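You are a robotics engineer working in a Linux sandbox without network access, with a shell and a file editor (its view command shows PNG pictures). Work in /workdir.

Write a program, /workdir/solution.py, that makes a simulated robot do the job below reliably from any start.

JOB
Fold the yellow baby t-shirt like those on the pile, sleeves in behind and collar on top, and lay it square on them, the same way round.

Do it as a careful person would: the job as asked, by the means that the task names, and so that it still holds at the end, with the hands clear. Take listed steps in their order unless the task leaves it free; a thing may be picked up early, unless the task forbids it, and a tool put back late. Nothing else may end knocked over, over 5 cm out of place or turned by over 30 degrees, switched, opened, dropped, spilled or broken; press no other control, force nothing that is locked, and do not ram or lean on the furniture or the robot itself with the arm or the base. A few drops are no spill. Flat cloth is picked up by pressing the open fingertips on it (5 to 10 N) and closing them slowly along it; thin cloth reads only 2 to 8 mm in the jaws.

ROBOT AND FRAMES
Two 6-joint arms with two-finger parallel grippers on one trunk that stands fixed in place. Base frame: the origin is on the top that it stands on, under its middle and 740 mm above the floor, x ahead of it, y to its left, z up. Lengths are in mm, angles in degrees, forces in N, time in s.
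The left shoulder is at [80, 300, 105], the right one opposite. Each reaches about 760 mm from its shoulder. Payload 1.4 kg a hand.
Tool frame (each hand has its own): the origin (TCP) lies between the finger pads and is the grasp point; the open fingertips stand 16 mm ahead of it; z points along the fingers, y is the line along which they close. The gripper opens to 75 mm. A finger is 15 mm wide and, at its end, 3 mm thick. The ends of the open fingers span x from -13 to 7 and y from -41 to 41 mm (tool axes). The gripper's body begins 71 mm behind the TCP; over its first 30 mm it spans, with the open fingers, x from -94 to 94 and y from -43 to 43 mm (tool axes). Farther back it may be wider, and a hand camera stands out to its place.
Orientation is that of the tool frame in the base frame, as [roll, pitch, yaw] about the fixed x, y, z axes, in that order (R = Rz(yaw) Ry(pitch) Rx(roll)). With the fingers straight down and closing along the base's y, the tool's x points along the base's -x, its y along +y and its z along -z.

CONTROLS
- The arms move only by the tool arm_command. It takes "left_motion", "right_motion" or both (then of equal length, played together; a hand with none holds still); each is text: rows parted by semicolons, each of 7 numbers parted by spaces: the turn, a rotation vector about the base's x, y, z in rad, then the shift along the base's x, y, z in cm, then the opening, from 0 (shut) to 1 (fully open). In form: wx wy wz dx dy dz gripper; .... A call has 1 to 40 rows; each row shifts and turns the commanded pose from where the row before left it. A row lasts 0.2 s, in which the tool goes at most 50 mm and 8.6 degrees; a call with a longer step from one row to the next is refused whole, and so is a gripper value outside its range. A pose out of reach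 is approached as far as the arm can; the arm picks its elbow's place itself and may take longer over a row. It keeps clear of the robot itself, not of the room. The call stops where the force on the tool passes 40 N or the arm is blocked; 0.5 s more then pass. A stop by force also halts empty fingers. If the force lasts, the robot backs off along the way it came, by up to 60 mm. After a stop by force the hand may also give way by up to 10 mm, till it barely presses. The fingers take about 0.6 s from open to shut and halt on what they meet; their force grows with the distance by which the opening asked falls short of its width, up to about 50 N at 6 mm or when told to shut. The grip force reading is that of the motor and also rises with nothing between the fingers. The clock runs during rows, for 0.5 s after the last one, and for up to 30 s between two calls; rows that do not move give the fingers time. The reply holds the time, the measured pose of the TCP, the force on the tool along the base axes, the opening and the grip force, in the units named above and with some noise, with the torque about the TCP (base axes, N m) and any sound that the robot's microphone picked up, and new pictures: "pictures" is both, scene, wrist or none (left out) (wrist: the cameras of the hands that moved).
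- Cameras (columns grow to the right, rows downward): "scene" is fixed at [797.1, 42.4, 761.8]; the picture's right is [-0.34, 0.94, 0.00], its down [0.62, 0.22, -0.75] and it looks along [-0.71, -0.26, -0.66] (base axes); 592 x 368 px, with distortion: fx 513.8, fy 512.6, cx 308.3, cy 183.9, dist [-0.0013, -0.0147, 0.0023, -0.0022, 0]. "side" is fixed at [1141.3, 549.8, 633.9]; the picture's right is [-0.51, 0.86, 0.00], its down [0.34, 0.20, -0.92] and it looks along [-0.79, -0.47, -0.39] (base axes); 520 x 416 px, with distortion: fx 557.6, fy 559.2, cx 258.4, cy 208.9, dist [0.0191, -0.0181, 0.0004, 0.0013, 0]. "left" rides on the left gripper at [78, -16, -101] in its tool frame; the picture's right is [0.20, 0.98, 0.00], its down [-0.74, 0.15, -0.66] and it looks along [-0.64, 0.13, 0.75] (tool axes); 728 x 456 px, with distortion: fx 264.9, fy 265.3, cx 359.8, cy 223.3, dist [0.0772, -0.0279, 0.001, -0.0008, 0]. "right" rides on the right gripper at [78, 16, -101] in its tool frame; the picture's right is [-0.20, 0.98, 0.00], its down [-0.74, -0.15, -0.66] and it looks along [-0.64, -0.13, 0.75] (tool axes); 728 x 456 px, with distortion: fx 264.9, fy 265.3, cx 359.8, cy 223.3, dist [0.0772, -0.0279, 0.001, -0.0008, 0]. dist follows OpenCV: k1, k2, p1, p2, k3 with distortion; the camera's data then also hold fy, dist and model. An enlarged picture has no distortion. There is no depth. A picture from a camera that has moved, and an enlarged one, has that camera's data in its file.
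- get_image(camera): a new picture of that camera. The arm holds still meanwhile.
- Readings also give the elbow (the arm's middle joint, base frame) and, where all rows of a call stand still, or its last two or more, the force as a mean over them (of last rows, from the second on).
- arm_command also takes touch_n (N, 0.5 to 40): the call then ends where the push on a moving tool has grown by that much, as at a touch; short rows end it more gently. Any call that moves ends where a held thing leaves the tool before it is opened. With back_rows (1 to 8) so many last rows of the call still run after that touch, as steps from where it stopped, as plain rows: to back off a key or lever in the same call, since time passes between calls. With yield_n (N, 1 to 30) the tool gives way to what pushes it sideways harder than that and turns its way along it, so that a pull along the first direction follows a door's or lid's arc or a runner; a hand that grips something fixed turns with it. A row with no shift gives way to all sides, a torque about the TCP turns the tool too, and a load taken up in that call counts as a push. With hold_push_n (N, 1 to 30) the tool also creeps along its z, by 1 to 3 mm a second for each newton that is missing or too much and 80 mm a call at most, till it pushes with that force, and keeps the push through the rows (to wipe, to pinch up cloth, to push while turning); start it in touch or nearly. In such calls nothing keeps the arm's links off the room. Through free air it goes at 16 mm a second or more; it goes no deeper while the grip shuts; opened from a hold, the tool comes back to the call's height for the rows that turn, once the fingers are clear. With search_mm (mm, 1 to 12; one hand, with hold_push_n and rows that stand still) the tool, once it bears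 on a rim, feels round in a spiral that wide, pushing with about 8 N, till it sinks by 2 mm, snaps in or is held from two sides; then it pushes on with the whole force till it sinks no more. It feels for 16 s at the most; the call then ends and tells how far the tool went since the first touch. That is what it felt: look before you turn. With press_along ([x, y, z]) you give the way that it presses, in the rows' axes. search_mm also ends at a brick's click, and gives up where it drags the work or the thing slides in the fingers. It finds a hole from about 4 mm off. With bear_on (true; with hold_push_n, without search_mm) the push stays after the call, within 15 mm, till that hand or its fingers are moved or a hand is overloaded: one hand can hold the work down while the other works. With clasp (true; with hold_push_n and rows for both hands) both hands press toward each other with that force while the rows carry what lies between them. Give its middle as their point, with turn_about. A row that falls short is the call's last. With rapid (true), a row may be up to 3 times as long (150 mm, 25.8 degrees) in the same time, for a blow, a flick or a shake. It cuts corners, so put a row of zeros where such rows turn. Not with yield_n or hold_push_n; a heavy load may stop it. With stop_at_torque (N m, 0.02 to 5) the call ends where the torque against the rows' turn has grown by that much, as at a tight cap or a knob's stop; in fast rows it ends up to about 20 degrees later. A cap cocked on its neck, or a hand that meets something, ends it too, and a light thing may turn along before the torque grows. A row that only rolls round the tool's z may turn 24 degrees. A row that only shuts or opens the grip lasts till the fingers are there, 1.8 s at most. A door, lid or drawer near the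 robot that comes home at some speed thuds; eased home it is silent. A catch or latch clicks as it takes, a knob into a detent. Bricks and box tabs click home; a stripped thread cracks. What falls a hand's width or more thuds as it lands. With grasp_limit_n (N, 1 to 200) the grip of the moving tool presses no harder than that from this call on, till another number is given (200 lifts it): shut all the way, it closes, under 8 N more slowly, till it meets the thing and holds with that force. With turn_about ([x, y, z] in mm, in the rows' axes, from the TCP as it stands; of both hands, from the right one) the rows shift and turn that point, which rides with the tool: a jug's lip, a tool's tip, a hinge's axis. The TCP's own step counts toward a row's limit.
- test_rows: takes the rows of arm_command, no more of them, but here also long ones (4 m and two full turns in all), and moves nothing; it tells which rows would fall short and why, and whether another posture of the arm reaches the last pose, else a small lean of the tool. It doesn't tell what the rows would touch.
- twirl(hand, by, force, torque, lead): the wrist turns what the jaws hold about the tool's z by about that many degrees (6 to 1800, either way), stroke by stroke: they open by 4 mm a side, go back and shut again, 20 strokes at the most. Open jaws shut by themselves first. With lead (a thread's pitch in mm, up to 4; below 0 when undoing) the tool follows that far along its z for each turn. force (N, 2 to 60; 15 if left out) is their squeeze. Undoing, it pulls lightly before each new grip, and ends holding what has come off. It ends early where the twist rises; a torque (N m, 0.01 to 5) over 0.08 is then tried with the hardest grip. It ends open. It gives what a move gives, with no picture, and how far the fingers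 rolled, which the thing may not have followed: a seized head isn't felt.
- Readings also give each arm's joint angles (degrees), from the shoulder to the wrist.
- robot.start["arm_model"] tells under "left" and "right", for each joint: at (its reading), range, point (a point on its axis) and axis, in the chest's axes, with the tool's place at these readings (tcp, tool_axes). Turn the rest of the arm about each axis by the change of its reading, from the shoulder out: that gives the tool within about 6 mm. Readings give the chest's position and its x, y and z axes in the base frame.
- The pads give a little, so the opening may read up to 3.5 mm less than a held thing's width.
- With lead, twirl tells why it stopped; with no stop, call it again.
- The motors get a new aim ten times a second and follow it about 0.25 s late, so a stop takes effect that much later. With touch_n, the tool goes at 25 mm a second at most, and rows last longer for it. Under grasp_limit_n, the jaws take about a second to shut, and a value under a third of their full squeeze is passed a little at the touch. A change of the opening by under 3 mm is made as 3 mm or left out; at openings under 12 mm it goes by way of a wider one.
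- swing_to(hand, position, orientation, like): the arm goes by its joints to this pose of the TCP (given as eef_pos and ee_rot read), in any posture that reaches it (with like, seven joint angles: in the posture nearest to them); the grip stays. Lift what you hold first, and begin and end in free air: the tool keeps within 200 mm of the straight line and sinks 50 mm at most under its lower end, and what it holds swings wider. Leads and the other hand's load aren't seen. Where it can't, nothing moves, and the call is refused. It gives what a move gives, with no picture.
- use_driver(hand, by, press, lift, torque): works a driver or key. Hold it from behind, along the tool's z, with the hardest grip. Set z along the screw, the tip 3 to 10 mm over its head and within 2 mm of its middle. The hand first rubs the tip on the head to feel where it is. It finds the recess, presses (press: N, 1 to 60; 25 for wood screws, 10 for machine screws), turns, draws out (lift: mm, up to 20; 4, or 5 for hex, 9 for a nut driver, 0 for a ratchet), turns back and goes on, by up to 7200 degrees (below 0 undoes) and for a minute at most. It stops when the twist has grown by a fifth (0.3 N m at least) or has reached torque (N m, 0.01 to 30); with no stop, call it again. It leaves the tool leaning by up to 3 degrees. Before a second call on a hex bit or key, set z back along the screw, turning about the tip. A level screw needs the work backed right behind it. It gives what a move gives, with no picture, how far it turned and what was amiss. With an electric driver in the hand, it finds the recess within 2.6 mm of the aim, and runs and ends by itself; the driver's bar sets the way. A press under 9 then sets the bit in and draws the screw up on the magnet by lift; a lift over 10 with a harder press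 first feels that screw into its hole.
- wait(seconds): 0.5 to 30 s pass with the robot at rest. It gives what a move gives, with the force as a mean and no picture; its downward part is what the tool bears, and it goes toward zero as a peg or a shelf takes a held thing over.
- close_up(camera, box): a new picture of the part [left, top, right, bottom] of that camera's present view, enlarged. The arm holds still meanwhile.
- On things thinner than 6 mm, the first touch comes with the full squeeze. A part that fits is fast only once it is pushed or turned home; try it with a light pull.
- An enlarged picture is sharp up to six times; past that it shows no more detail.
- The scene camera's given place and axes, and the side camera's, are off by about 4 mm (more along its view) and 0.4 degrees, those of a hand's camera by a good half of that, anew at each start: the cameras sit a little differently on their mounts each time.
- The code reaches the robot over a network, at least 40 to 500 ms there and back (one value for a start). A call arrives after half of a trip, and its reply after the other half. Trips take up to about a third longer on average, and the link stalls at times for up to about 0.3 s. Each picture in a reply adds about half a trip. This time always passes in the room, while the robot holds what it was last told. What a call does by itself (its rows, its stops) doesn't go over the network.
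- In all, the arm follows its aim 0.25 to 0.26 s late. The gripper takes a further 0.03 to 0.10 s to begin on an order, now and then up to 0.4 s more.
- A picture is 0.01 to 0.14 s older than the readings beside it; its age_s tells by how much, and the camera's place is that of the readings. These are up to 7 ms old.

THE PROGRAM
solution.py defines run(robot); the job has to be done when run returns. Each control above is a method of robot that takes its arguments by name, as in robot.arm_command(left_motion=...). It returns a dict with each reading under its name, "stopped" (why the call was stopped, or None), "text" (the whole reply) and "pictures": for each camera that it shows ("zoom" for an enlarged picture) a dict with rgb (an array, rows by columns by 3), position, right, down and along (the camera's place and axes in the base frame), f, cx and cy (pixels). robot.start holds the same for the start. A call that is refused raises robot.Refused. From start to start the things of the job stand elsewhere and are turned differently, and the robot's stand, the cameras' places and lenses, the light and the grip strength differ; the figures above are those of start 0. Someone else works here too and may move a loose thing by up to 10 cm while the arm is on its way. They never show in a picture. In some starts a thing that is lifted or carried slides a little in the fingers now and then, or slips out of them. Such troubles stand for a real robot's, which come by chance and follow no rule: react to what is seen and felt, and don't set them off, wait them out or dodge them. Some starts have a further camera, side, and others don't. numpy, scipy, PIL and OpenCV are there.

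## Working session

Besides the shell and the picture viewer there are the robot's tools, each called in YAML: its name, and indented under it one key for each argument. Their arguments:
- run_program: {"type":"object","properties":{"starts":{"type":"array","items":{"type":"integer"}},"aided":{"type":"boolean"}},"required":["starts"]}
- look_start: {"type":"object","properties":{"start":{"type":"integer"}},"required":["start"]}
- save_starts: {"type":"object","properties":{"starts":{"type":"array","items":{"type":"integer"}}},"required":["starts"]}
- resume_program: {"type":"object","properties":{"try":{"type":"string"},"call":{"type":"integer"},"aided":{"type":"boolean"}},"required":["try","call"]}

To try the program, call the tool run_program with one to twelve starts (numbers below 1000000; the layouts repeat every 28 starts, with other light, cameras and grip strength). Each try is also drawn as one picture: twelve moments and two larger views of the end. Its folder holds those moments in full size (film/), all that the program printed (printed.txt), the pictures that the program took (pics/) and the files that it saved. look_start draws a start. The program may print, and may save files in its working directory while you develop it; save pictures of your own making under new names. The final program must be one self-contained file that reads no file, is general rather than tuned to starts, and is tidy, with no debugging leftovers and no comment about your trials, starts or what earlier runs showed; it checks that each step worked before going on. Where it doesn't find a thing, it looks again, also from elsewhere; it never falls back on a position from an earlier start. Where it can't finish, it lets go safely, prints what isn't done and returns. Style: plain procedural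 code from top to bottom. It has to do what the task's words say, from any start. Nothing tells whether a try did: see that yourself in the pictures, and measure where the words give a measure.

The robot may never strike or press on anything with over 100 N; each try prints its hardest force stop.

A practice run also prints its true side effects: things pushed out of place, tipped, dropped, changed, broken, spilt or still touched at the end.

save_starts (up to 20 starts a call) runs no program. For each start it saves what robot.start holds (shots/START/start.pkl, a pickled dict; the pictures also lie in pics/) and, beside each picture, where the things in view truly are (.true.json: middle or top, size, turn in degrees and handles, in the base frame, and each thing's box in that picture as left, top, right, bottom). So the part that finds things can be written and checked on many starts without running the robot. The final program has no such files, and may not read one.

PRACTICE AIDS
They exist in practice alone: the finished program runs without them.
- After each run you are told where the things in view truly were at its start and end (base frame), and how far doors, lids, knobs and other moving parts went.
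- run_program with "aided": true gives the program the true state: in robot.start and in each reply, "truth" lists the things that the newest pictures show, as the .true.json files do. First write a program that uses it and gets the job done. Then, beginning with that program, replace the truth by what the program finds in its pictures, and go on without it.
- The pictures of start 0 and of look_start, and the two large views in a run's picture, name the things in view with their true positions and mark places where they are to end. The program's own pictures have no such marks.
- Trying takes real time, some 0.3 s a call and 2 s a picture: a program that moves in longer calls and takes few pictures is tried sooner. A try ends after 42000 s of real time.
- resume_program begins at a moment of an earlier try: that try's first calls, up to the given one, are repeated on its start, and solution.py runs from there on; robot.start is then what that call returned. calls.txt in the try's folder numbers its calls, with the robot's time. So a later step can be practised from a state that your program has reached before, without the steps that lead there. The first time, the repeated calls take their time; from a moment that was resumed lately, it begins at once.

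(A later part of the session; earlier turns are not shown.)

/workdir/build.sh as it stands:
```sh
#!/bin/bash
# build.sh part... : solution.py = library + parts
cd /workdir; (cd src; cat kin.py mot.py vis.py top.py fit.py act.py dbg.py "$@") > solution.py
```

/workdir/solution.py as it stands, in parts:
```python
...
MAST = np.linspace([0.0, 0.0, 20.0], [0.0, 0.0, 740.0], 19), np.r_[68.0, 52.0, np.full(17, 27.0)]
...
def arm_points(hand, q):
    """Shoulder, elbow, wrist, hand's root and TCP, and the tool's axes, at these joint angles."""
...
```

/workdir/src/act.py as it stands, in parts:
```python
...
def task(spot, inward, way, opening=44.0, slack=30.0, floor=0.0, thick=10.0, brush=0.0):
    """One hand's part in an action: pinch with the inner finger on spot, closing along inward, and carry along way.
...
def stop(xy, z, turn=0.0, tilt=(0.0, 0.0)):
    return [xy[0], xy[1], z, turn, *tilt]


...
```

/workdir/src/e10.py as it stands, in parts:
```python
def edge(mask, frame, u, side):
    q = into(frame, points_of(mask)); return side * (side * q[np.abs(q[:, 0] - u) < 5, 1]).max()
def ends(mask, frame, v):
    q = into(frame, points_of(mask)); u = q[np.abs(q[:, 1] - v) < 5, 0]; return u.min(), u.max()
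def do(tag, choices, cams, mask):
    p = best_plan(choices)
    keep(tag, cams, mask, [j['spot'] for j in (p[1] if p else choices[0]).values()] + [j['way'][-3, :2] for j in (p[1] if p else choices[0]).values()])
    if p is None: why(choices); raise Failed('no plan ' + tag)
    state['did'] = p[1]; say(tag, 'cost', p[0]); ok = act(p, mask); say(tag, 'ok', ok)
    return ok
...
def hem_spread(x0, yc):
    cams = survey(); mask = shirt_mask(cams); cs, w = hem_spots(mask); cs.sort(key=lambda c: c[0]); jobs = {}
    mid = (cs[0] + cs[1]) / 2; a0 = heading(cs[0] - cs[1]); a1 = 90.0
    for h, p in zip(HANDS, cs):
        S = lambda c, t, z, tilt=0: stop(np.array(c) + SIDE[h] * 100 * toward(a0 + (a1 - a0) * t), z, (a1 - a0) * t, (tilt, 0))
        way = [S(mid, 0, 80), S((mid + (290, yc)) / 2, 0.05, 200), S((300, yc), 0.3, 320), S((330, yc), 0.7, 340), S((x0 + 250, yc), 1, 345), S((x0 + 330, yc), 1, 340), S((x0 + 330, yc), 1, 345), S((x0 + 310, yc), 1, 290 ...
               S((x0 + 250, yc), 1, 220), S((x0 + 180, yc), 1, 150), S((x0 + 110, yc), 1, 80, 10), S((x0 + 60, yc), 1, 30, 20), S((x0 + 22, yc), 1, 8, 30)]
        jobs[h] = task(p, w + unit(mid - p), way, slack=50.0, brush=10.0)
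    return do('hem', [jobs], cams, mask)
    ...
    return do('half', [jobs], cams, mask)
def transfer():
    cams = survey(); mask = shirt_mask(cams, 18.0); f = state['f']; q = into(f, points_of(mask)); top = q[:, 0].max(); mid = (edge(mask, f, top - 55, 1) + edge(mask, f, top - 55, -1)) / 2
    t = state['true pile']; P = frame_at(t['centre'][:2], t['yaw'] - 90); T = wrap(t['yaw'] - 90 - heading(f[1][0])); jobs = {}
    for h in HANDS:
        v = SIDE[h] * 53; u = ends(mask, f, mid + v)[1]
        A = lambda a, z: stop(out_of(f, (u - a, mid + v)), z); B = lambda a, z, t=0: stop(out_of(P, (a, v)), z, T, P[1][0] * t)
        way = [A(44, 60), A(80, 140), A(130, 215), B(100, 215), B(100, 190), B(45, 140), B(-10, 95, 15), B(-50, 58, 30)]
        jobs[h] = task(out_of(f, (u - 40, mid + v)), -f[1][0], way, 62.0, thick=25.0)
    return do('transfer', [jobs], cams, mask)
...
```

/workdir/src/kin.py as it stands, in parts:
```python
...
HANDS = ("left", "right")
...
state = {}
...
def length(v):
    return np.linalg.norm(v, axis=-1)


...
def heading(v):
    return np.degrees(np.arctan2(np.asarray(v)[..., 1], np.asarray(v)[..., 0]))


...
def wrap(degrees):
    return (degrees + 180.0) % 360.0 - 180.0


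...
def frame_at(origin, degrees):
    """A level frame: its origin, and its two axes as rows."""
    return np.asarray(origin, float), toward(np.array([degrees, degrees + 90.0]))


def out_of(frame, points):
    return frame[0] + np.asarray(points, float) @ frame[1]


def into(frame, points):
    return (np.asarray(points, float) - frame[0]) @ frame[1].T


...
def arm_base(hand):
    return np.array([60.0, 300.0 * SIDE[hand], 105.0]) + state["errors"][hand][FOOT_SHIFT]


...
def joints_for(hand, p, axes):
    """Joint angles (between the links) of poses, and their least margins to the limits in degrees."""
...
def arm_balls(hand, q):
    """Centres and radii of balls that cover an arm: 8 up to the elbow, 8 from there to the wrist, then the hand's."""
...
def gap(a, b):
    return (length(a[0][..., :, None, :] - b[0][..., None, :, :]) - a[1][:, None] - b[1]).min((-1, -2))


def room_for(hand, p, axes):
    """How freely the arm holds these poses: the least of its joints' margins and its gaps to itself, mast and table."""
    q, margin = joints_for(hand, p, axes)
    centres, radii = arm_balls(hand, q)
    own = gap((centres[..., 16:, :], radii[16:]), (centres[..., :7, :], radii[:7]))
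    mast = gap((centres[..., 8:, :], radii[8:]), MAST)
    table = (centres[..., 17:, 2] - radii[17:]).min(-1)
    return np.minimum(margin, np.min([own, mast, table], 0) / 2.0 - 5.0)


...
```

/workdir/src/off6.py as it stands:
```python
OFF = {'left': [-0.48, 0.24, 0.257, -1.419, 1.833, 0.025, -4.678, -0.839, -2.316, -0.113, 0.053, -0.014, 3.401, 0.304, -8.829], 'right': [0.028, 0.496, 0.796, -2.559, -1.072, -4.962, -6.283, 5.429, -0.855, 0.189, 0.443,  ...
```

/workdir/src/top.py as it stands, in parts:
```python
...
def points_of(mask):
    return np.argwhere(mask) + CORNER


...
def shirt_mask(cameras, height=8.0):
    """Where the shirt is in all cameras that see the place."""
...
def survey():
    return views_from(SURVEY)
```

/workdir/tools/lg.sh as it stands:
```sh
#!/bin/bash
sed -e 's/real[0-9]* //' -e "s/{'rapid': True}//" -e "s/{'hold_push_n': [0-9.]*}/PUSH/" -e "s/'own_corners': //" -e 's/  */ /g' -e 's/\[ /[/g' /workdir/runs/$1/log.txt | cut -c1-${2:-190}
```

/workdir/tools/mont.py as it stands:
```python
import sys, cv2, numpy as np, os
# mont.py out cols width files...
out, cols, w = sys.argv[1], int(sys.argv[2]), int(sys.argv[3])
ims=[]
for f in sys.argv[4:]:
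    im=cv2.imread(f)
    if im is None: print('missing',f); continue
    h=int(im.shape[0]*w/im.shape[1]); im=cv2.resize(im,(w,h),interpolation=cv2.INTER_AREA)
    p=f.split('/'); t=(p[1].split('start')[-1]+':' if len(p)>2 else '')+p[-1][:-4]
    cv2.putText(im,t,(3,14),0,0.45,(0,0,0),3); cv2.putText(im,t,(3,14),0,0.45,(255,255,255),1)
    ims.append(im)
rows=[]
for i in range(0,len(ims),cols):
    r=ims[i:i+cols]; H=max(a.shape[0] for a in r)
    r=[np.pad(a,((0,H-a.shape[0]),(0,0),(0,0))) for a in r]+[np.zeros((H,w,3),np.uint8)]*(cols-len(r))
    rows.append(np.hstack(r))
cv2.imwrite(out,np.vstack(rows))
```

View /workdir/view/a.png

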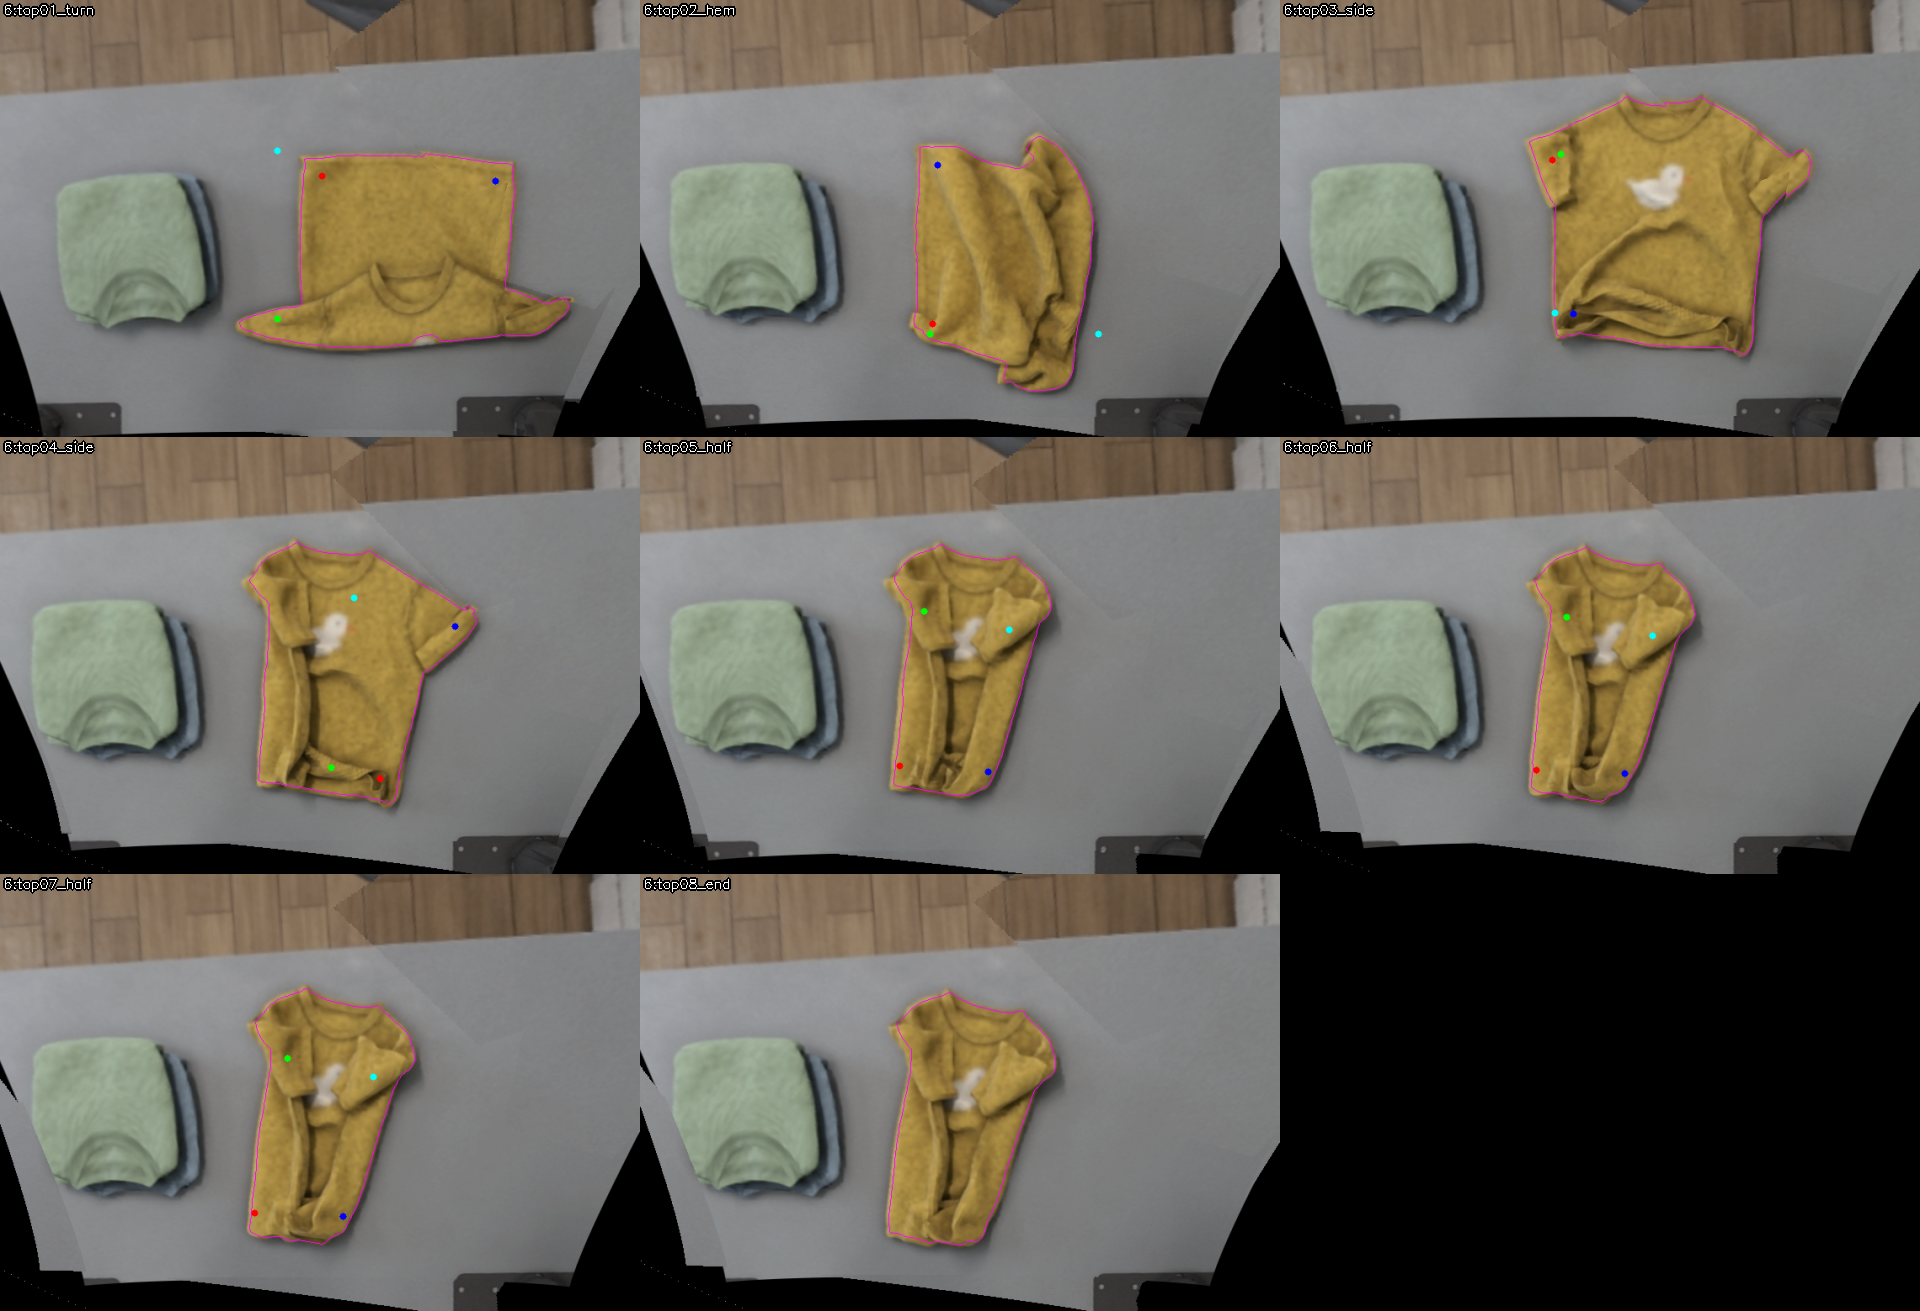

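```bash
cd /workdir; grep -h "out of reach" runs/019_start6/replies.txt | cut -c1-400; grep -B22 -m1 "out of reach" runs/019_start6/replies.txt | grep -E "joint|eef|rot"; grep -A22 -m1 "out of reach" runs/019_start6/replies.txt | grep -E "joint|eef|rot"; tail -30 runs/019_start6/calls.txt | cut -c1-150; ls runs/019_start6 runs/019_start6/film
```

```text
right hand out of reach, approached as far as the arm can: row 4 (row 4: the arm would meet the robot's body; short by 9.0 mm and 6.0 degrees)
right hand out of reach, approached as far as the arm can: row 4 (row 4: the arm would meet the robot's body; short by 10.0 mm and 6.0 degrees)
right hand out of reach, approached as far as the arm can: row 4 (row 4: the arm would meet the robot's body; short by 12.0 mm and 8.0 degrees)
left joints allow a turn about the tool's z of: [60.0, -190.0]
right joints allow a turn about the tool's z of: [130.0, -120.0]
left_eef_pos: [174.8, 44.3, 61.1]
left_ee_rot: [152.2, 28.2, 54.7]
left_joint angles: [69.5, -24.2, 0.0, 145.6, 20.1, 85.2, -47.0]
right_eef_pos: [164.0, -91.6, 51.3]
right_ee_rot: [-172.5, 42.7, -104.7]
right_joint angles: [65.3, -39.1, 0.0, 155.2, 20.7, 90.7, -7.3]
left joints allow a turn about the tool's z of: [70.0, -180.0]
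right joints allow a turn about the tool's z of: [0.0, -120.0]
left_eef_pos: [181.8, 38.3, 112.2]
left_ee_rot: [148.2, 29.1, 54.2]
left_joint angles: [69.8, -27.6, 0.0, 137.5, 28.1, 87.2, -46.5]
right_eef_pos: [168.0, -83.2, 101.2]
right_ee_rot: [-171.1, 46.0, -103.4]
right_joint angles: [65.6, -41.5, 0.0, 146.4, 28.5, 91.0, -7.6]
57 153.1 s arm_command
58 158.1 s arm_command
59 159.5 s arm_command
60 160.7 s arm_command
61 163.0 s arm_command
62 167.1 s arm_command
63 171.4 s arm_command
64 176.9 s arm_command
65 178.5 s arm_command
66 179.6 s arm_command
67 182.1 s arm_command
68 183.8 s arm_command
69 185.2 s arm_command
70 189.2 s arm_command
71 194.8 s arm_command
72 196.4 s arm_command
73 197.5 s arm_command
74 199.8 s arm_command
75 201.5 s arm_command
76 203.1 s arm_command
77 207.0 s arm_command
78 212.6 s arm_command
79 214.2 s arm_command
80 215.3 s arm_command
81 217.7 s arm_command
82 219.4 s arm_command
83 220.9 s arm_command
84 224.8 s arm_command
85 225.4 s get_image
86 225.7 s get_image
runs/019_start6:
calls.txt
film
film.png
log.txt
pics
printed.txt
replies.txt
solution.py
top01_turn.pkl
top01_turn.png
top02_hem.pkl
top02_hem.png
top03_side.pkl
top03_side.png
top04_side.pkl
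top04_side.png
top05_half.pkl
top05_half.png
top06_half.pkl
top06_half.png
top07_half.pkl
top07_half.png
top08_end.pkl
top08_end.png

runs/019_start6/film:
00_79s.png
01_85s.png
02_102s.png
03_111s.png
04_138s.png
05_146s.png
06_167s.png
07_177s.png
08_200s.png
09_213s.png
10_226s.png
11_226s.png
```

View /workdir/runs/019_start6/film.png

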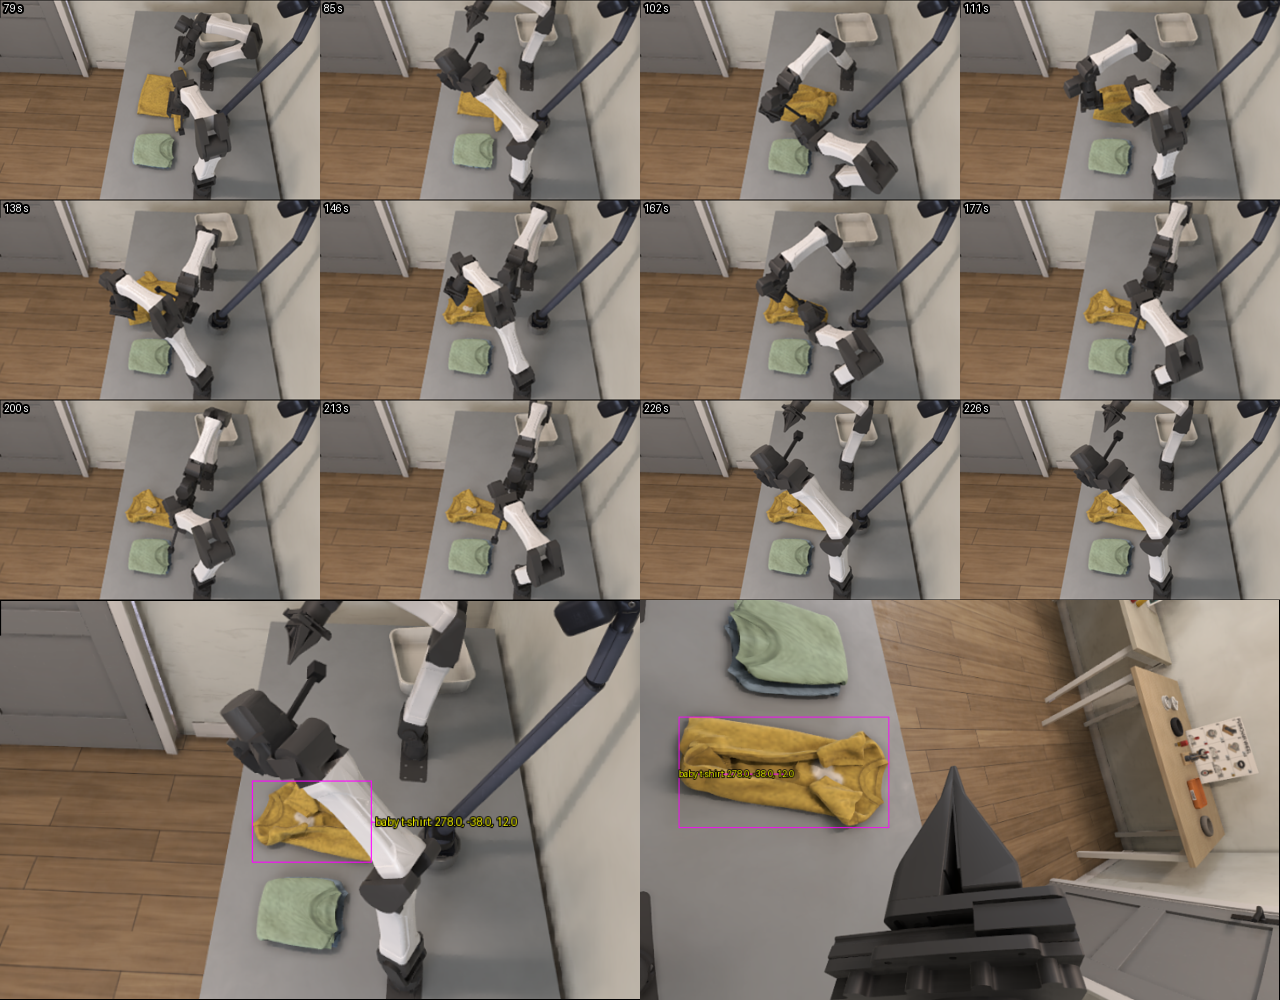

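```bash
cd /workdir
cat > /tmp/L.py <<'E'
import numpy as np, pickle, sys, cv2
src=''.join(open('/workdir/src/'+f+'.py').read() for f in ('kin','mot','vis','top','fit','act','dbg','off6'))
exec(src)
state['errors']={h:np.array(OFF[h]) for h in HANDS}
def say(*a): print(*a)
E
cat > /tmp/a.py <<'E'
exec(open('/tmp/L.py').read())
for q in ([65.3,-39.1,155.2,20.7,0.7,-7.3],[65.6,-41.5,146.4,28.5,1,-7.6],[69.5,-24.2,145.6,20.1,5,47],[65.3,-45,158,18,0.7,-7.3]):
    c,r=arm_balls('right',np.array(q)); 
    print(q); print((length(c[11:17,None]-c[None,:5])-r[11:17,None]-r[:5]).round(), gap((c[16:],r[16:]),(c[:7],r[:7])), c[14]-arm_base('right'),c[15]-arm_base('right'))
E
python3 /tmp/a.py; grep -h "meet the robot" runs/*/replies.txt runs/*/log.txt | wc -l; ls runs/009_start0 runs/010_start0
```

```text
[65.3, -39.1, 155.2, 20.7, 0.7, -7.3]
[[153. 107.  55.  30.  -7.]
 [132.  84.  28.  10. -14.]
 [118.  69.  11.   5.   1.]
 [104.  56.  -1.  10.  22.]
 [168. 128.  83. 112. 133.]
 [158. 150. 143. 200. 241.]] 16.930737397190768 [33.4 72.7 93.9] [ 74.5 162.   85.7]
[65.6, -41.5, 146.4, 28.5, 1, -7.6]
[[168. 123.  70.  46.  12.]
 [156. 108.  51.  35.  12.]
 [150. 101.  42.  37.  28.]
 [143.  95.  38.  44.  48.]
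 [207. 165. 115. 138. 154.]
 [181. 164. 147. 200. 238.]] 20.537666353454853 [ 36.7  80.9 132.9] [ 77.4 170.7 130.5]
[69.5, -24.2, 145.6, 20.1, 5, 47]
[[177. 128.  71.  48.  13.]
 [160. 111.  53.  37.  14.]
 [150. 102.  45.  40.  31.]
 [139.  94.  41.  47.  50.]
 [208. 170. 128. 148. 160.]
 [197. 186. 175. 223. 257.]] 60.370762794809764 [ 44.5 119.  109.4] [ 78.6 210.1  93.1]
[65.3, -45, 158, 18, 0.7, -7.3]
[[144. 100.  50.  25. -12.]
 [122.  75.  21.   2. -22.]
 [107.  58.   1.  -5.  -7.]
 [ 93.  44. -13.  -1.  15.]
 [161. 120.  73. 104. 127.]
 [161. 152. 143. 200. 242.]] 6.184995368568352 [27.4 59.5 88.1] [ 68.6 149.1  89.9]
13
runs/009_start0:
calls.txt
film.png
log.txt
printed.txt
probe.pkl
replies.txt
solution.py

runs/010_start0:
calls.txt
film.png
log.txt
printed.txt
probe.pkl
replies.txt
solution.py
```

```bash
cd /workdir; cat > /tmp/a.py <<'E'
exec(open('/tmp/L.py').read())
ql=np.array([-69.5,-24.2,145.6,20.1,0,0])
R=lambda e:Rotation.from_euler('xyz',e,degrees=True).as_matrix()
E=state['errors']; state['errors']={h:np.zeros(15) for h in HANDS}
ql=joints_for('left',np.array([174.8, 44.3, 61.1]),R([152.2, 28.2, 54.7]))[0]; qr=joints_for('right',np.array([164.0, -91.6, 51.3]),R([-172.5, 42.7, -104.7]))[0]
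print(ql,qr,gap(arm_balls('left',ql),arm_balls('right',qr)))
state['errors']=E; print(gap(arm_balls('left',ql+E['left'][:6]),arm_balls('right',qr+E['right'][:6])))
E
python3 /tmp/a.py; grep -h "meet the" runs/*/log.txt | grep -o "the arm would meet[^;]*" | sort | uniq -c
```

```text
[-69.2 -24.4 132.   33.8  -5.   47.2] [ 65.3 -39.4 141.7  34.5  -0.7  -7.3] 73.16903826172977
67.30071090682668
      3 the arm would meet the robot's body
```

```bash
cd /workdir; cat >> /tmp/a.py <<'E'
state['errors']={h:np.zeros(15) for h in HANDS}
for h,q in (('left',ql),('right',qr)):
    c,r=arm_balls(h,q); print(h,arm_points(h,q)[0].round()); print((length(c[14:,None]-c[None,:7])-r[14:,None]-r[:7]).round()); print('mast',(length(c[:,None]-MAST[0][None])-r[:,None]-MAST[1]).min(1).round())
E
python3 /tmp/a.py; grep -h "meet the" runs/*/replies.txt | grep -o "would meet[^;]*" | sort | uniq -c; sed -n 1,60p runs/010_start0/solution.py | grep -n "def " | head -0; tail -32 runs/010_start0/solution.py
```

```text
[-69.2 -24.4 132.   33.8  -5.   47.2] [ 65.3 -39.4 141.7  34.5  -0.7  -7.3] 73.16903826172977
67.30071090682668
left [[ 67. 281. 105.]
 [ 28. 383. 345.]
 [114. 159. 269.]
 [130. 116. 212.]
 [175.  44.  61.]]
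[[199. 152.  98.  98.  91.  95. 108.]
 [262. 222. 175. 188. 192. 203. 221.]
 [228. 208. 188. 228. 258. 290. 325.]
 [261. 232. 198. 228. 247. 271. 299.]
 [209. 181. 151. 185. 209. 238. 270.]
 [281. 247. 209. 232. 245. 265. 288.]
 [236. 206. 173. 203. 222. 247. 276.]
 [232. 206. 177. 210. 234. 262. 293.]
 [180. 156. 131. 170. 199. 231. 266.]
 [135. 109.  85. 124. 153. 187. 224.]
 [200. 168. 133. 162. 181. 206. 235.]
 [197. 158. 114. 133. 145. 164. 189.]
 [204. 161. 111. 120. 124. 136. 155.]]
mast [193. 184. 173. 217. 247. 265. 281. 297. 313. 277. 243. 209. 178. 150. 116.  99.  98. 135.  75. 114.  55. 150. 100. 185.  93. 104. 116.]
right [[  68. -282.  105.]
 [  -2. -434.  309.]
 [ 101. -210.  255.]
 [ 122. -165.  202.]
 [ 164.  -92.   51.]]
[[163. 115.  58.  62.  62.  74.  95.]
 [223. 180. 130. 151. 164. 183. 208.]
 [183. 164. 144. 195. 233. 272. 312.]
 [204. 174. 140. 181. 210. 243. 279.]
 [195. 165. 133. 174. 205. 239. 275.]
 [232. 196. 156. 189. 212. 240. 272.]
 [229. 196. 159. 196. 222. 253. 286.]
 [161. 135. 109. 155. 190. 227. 266.]
 [152. 126. 101. 149. 185. 223. 262.]
 [ 53.  26.  11.  68. 111. 154. 197.]
 [161. 127.  90. 129. 157. 190. 226.]
 [158. 116.  70.  97. 118. 146. 178.]
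 [167. 121.  68.  84.  96. 117. 145.]]
mast [193. 185. 174. 222. 257. 289. 313. 338. 363. 326. 290. 255. 222. 190. 154. 123. 110. 169.  99. 176.  99. 160. 100. 155. 120. 135. 148.]
     18 would meet the other arm
     10 would meet the robot's body
            for q, b in path:
                rows.append(' '.join('%.4f' % v for v in [*turn_between(a, b), *((q - p) / 10), 0.5])); p, a = q, b
            text[h + '_motion'] = '; '.join(rows)
        try: r = robot.test_rows(**text)['text']
        except robot.Refused as e: r = 'REFUSED %s' % e
        data.append((kind, paths, {h: reading(h) for h in HANDS}, r))
    def lead(h, p, a):
        q1 = joints_for(h, p, a)[0]
        return [(pts[-1], ax) for pts, ax in (arm_points(h, q) for q in np.linspace(home[h], q1, 5)[1:])]
    def some_axes(h, p, lo, hi):
        b = bearing(h, p)
        return rot('z', b) @ rot('x', rng.normal(0, 10)) @ rot('z', -b) @ tool_axes(b + rng.uniform(-112, 112), rng.uniform(lo, hi), b)
    t0 = time.time()
    while time.time() - t0 < 200:
        still = HANDS[rng.integers(2)]; h = OTHER[still]
        c = np.array([rng.uniform(160, 420), SIDE[still] * rng.uniform(-100, 150), rng.uniform(125, 175)]); a = some_axes(still, c, -10, 45)
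        if room_for(still, c, a) < 8 or hand_spheres(c, a)[0][:, 2].min() < 140: continue
        swing({still: joints_for(still, c, a)[0], h: home[h] * [-1, 1, 1, 1, 1, 1]}, 0.5, rest=1)
        home[h] = home[h] * [-1, 1, 1, 1, 1, 1]
        c = reading(still)[0]; n = 0
        for k in range(200):
            way = at(toward(90 * SIDE[h] + rng.normal(0, 45)), rng.normal(0, 0.15)); a = some_axes(h, c + way * 150, -10, 45)
            side = rng.normal(0, 20, 3)
            ps = [c + side + way * d for d in np.arange(300, 0, -10.0)]
            ok = [i for i, p in enumerate(ps) if room_for(h, p, a) > 3 and p[2] > 10]
            if len(ok) < 20 or ok[-1] - ok[0] != len(ok) - 1 or ok[0] > 6: continue
            probe('pair', {h: lead(h, ps[ok[0]], a) + [(ps[i], a) for i in ok[1:]]}); n += 1
            if n == 14: break
        home[h] = home[h] * [-1, 1, 1, 1, 1, 1]
        swing({k: home[k] * [-1, 1, 1, 1, 1, 1] for k in HANDS}, 0.5)
    pickle.dump(data, open('probe.pkl', 'wb'))
    print(len(data), time.time() - t0)
```

```bash
cd /workdir; python3 - <<'E'
s=open('src/kin.py').read()
s=s.replace("np.min([own, mast, table], 0)","np.min([own - 10.0, mast, table], 0)")
open('src/kin.py','w').write(s)
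s=open('src/e10.py').read()
s=s.replace("cs.sort(key=lambda c: c[0]); jobs","cs.sort(key=lambda c: -c[0]); jobs")
i=s.index('def transfer'); j=s.index('def run')
s=s[:i]+'''def transfer():
    cams = survey(); mask = shirt_mask(cams, 18.0); f = state['f']; q = into(f, points_of(mask)); top = q[:, 0].max(); mid = (edge(mask, f, top - 55, 1) + edge(mask, f, top - 55, -1)) / 2
    t = state['true pile']; P = frame_at(t['centre'][:2], t['yaw'] - 90); T = wrap(t['yaw'] - 90 - heading(f[1][0])); u = ends(mask, f, mid)[1]
    A = lambda a, z: stop(out_of(f, (u - a, mid)), z); B = lambda a, z, t=0: stop(out_of(P, (a, 0)), z, T, P[1][0] * t)
    way = [A(40, 60), A(75, 130), A(120, 205), B(95, 205), B(90, 175), B(50, 160), B(10, 130, 15), B(-25, 95, 35), B(-48, 62, 50)]
    job = task(out_of(f, (u - 36, mid)), -f[1][0], way, 60.0, 15.0, thick=28.0)
    return do('transfer', [{h: job} for h in HANDS], cams, mask)
'''+s[j:]
open('src/e11.py','w').write(s)
E
./build.sh off6.py e11.py; time python3 tools/mock.py 6; grep -E "cost|WHY|gaps|stops" /tmp/mock/log.txt
```

```text
real 5
mock 6 t 123 held 53 calls 40
turn cost 47.22289637900781
hem cost 68.49395691320667
side cost 10.585290779072942
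side cost 32.37297674168499
half cost 46.64087257365118
transfer cost 6.0181818181818185
real	0m6.111s
user	0m6.117s
sys	0m0.293s
```

resume_program:
  try: "008_start6"
  call: 37
  aided: true

```text
start 6: the program ran to its end; ended at 248 s after 56 calls; force stops 0; side effects: none; picture: runs/020_start6/film.png
truly, at the start (base frame, mm): baby t-shirt middle [324.0, -192.0, 28.0], its own corners (two of the hem, then the upper outer ends) [[347.0, -171.0, 1.0], [314.0, -150.0, 1.0], [268.0, -218.0, 1.0], [384.0, -113.0, 24.0]], the middle of its top edge [387.0, -243.0, 8.0], 25% lying open; folded baby t-shirt middle [275.0, 166.0, 30.0], turned 95.0 degrees; folded baby t-shirt middle [279.0, 164.0, 10.0], turned 92.0 degrees
truly, at the end (base frame, mm): baby t-shirt middle [345.0, 112.0, 38.0], its own corners (two of the hem, then the upper outer ends) [[344.0, -29.0, 2.0], [323.0, 44.0, 11.0], [263.0, 109.0, 39.0], [370.0, 47.0, 51.0]], the middle of its top edge [263.0, 193.0, 52.0], 32% lying open
real 775
```

```bash
cd /workdir; tools/lg.sh 020_start6 | grep -vE "close look|inner finger| n2 | n3 "; python3 tools/mont.py view/a.png 3 640 runs/020_start6/top*.png
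```

```text
 t85.0 n5 l [343 12 428] lag[1 0 6] F[1 -1 3] w0.0 | r [343 -155 388] lag[3 -1 2] F[0 0 1] w0.0 
KEPT 1 turn area 59785 {'top_z': 32.0, [[384, -15, 10], [374, -267, 12], [208, -335, 15], [196, 47, 1]], 'lies_open': 0.65, 'neck': [252, -151, 6]}
turn cost 47.77612632972059
 t88.9 n12 l [373 -31 68] lag[2 3 -2] F[-5 5 -1] w44.5 | r [373 -247 69] lag[3 -4 -4] F[-1 0 2] w44.2 
 t93.7 n8 l [369 -39 -3] lag[0 -6 -2] F[4 0 13] w2.6 | r [367 -249 -8] lag[-4 -2 -3] F[2 -2 14] w1.9 PUSH 
 t102.2 n38 l [195 47 64] lag[-5 2 4] F[0 -1 -2] w24.5 | r [392 58 71] lag[-2 -7 -2] F[-2 -3 -1] w24.0 
turn ok True
 t106.3 n16 l [344 12 430] lag[0 0 5] F[-1 1 -3] w0.0 | r [344 -156 387] lag[3 0 3] F[2 -2 2] w0.0 
KEPT 2 hem area 51095 {'top_z': 53.0, [[189, 8, 9], [402, 17, 4], [397, -122, 1], [110, -110, 2]], 'lies_open': 0.56, 'neck': [271, -164, 2]}
hem cost 59.235500356590144
 t112.0 n20 l [395 -4 67] lag[4 -1 3] F[-3 3 -2] w44.2 | r [170 12 67] lag[5 -4 -2] F[-2 -4 0] w44.2 
 t116.9 n8 l [389 -16 1] lag[-4 2 -4] F[4 1 10] w3.8 | r [185 -3 -2] lag[6 -2 -3] F[-2 4 11] w3.2 PUSH 
 t125.8 n40 l [207 -8 35] lag[3 3 0] F[0 2 0] w3.5 | r [214 -203 33] lag[-4 -2 0] F[-1 -2 -1] w2.9 
 t128.6 n9 l [130 -2 62] lag[2 -3 4] F[1 -2 0] w23.5 | r [133 -203 61] lag[-1 -2 3] F[0 1 -1] w23.7 
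hem ok True
 t133.4 n20 l [345 12 435] lag[0 0 0] F[1 -1 3] w0.0 | r [347 -155 386] lag[0 -1 4] F[-2 1 -3] w0.0 
frame [149.3 -104.1] 0.2440810433745508 miss [-13.5 -2.4 4.3] edges [[120, 122, 121, 153, 126], [-108, -129, -135, -165, -137]] hem [11, 15, 10]
KEPT 3 side area 78854 {'top_z': 32.0, [[168, -193, 5], [158, 20, 2], [382, 44, 1], [380, -242, 1]], 'lies_open': 0.84, 'neck': [472, -108, 2]}
side cost 6.136441699739319
 t140.7 n27 l [395 53 75] lag[-1 -2 0] F[-4 1 0] w44.2 | r [180 16 77] lag[3 0 -2] F[0 -1 0] w44.5 
 t146.0 n8 l [393 34 -2] lag[4 -5 -3] F[4 1 13] w4.2 | r [187 8 -3] lag[-1 -5 -3] F[-2 3 8] w3.7 PUSH 
 t149.9 n15 l [402 -23 72] lag[-1 1 8] F[2 -1 -1] w24.0 | r [184 -17 74] lag[-1 -3 -2] F[-1 0 -3] w24.3 
side ok True
 t155.6 n24 l [343 13 427] lag[2 -1 8] F[0 0 1] w0.0 | r [345 -158 387] lag[2 2 3] F[1 -1 2] w0.0 
frame [143.8 -22.6] -7.3341001142209 miss [-4.3 -0.6 6.1] edges [[57, 67, 77, 84, 89], [-109, -120, -120, -162, -133]] hem [0, 1, -1]
KEPT 4 side area 63561 {'top_z': 49.0, [[145, -120, 2], [159, -30, 16], [386, -11, 35], [355, -202, 1]], 'lies_open': 0.69, 'neck': [470, -50, 2]}
side cost 26.36753784860568
 t160.7 n18 l [146 -133 87] lag[4 0 1] F[-1 5 -2] w44.2 | r [356 -213 90] lag[3 0 -3] F[0 0 1] w44.0 
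 t165.4 n8 l [157 -129 1] lag[4 5 -2] F[-1 -4 11] w2.9 | r [367 -199 -3] lag[4 4 -2] F[-4 -3 10] w4.2 PUSH 
 t169.3 n15 l [170 -31 71] lag[-1 2 2] F[-2 0 -2] w23.8 | r [394 -45 75] lag[-5 -2 4] F[0 0 -1] w24.2 
side ok True
 t173.4 n16 l [346 16 426] lag[-1 -4 8] F[-1 0 -2] w0.0 | r [346 -158 387] lag[1 2 3] F[1 0 1] w0.0 
top 328.8083870397703 edges [[39, 58, 71, 80, 85], [-68, -71, -66, -62, -59]]
KEPT 5 half area 41710 {'top_z': 40.0, [[147, -55, 18], [166, -53, 8], [386, -39, 23], [371, -100, 27]], 'lies_open': 0.47, 'neck': [472, -52, 2]}
half cost 48.610833082414345
 t178.4 n18 l [150 15 122] lag[4 1 -1] F[2 -2 0] w48.3 | r [144 -101 117] lag[2 0 -1] F[0 1 2] w48.2 
 t183.4 n8 l [172 6 6] lag[4 -3 -2] F[-2 9 4] w0.0 | r [162 -95 -4] lag[4 5 -3] F[-4 -3 3] w0.0 PUSH 
half ok False
 t190.1 n22 l [345 10 439] lag[0 1 -4] F[-2 1 -4] w0.0 | r [348 -156 391] lag[-1 0 -1] F[-1 1 -3] w0.0 
top 328.8083870397703 edges [[34, 58, 71, 80, 85], [-55, -71, -66, -63, -59]]
KEPT 6 half area 40185 {'top_z': 40.0, [[156, -50, 17], [172, -49, 10], [386, -39, 23], [371, -100, 27]], 'lies_open': 0.46, 'neck': [472, -51, 2]}
half cost 47.7
 t194.9 n17 l [188 15 121] lag[2 0 -1] F[1 -1 2] w48.3 | r [173 -102 118] lag[4 1 -1] F[1 1 1] w47.7 
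 t200.0 n8 l [205 4 3] lag[6 -2 -3] F[-5 12 10] w2.6 | r [190 -108 -1] lag[7 17 1] F[-1 -12 2] w0.0 PUSH 
half ok False
 t206.4 n21 l [345 12 433] lag[0 0 2] F[-2 1 -4] w0.0 | r [346 -158 388] lag[1 2 2] F[-1 0 -3] w0.0 
top 327.81656839652703 edges [[29, 54, 71, 81, 85], [-57, -72, -65, -62, -59]]
KEPT 7 half area 39626 {'top_z': 40.0, [[154, -54, 17], [173, -47, 11], [386, -39, 23], [371, -99, 27]], 'lies_open': 0.45, 'neck': [472, -51, 2]}
half cost 47.7
 t211.4 n18 l [177 11 123] lag[4 -1 -2] F[1 -1 1] w48.3 | r [170 -106 117] lag[3 -1 -1] F[2 1 2] w48.3 
 t216.4 n8 l [201 3 4] lag[3 -4 -1] F[-3 6 4] w3.2 | r [188 -100 -4] lag[6 3 -3] F[-4 -4 15] w1.9 PUSH 
 t221.2 n19 l [433 12 85] lag[-6 -7 -2] F[-3 6 -2] w24.0 | r [412 -100 81] lag[2 1 2] F[-4 -5 1] w23.8 
half ok True
 t225.5 n17 l [348 10 435] lag[-4 2 0] F[2 0 0] w0.0 | r [350 -155 388] lag[-3 -1 2] F[0 1 -2] w0.0 
KEPT 8 transfer area 24135 {'top_z': 62.0, [[299, 32, 25], [364, -25, 55], [386, -42, 18], [370, -100, 26]], 'lies_open': 0.3, 'neck': [472, -52, 2]}
transfer cost 10.848320727277935
 t229.7 n15 l [317 393 281] lag[1 0 -2] F[1 1 3] w59.5 | r [448 -45 101] lag[3 -5 -2] F[-1 0 0] w60.5 
 t235.0 n8 r [438 -41 -4] lag[-4 -2 -4] F[3 -1 8] w2.1 PUSH 
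 t238.4 n13 r [372 194 171] lag[9 5 10] F[3 6 2] w1.9 
TRUTH peek {'centre': [366, 109, 51], 'top_z': 182.0, [[335, -29, 2], [322, 44, 11], [264, 112, 39], [388, 45, 47]], 'lies_open': 0.29, 'neck': [377, 200, 165]}
 t241.1 n8 r [243 194 71] lag[0 -2 -5] F[0 0 1] w1.9 
TRUTH peek {'centre': [343, 112, 40], 'top_z': 86.0, [[344, -28, 2], [323, 44, 11], [263, 109, 39], [368, 48, 55]], 'lies_open': 0.32, 'neck': [252, 193, 66]}
 t243.6 n7 r [194 186 120] lag[0 3 2] F[1 4 2] w23.8 
transfer ok True
 t247.4 n15 l [348 14 437] lag[-3 -3 -2] F[-3 1 -4] w0.0 | r [347 -154 389] lag[0 -2 1] F[2 -1 3] w0.0 
KEPT 9 end area 31336 {'top_z': 83.0, [[344, -29, 2], [323, 44, 11], [263, 109, 39], [370, 47, 51]], 'lies_open': 0.32, 'neck': [263, 193, 52]}
TRUTH {'centre': [345, 112, 38], 'top_z': 83.0, [[344, -29, 2], [323, 44, 11], [263, 109, 39], [370, 47, 51]], 'lies_open': 0.32, 'neck': [263, 193, 52]}
TRUTH {'centre': [345, 112, 38], 'top_z': 83.0, [[344, -29, 2], [323, 44, 11], [263, 109, 39], [370, 47, 51]], 'lies_open': 0.32, 'neck': [263, 193, 52]}
```

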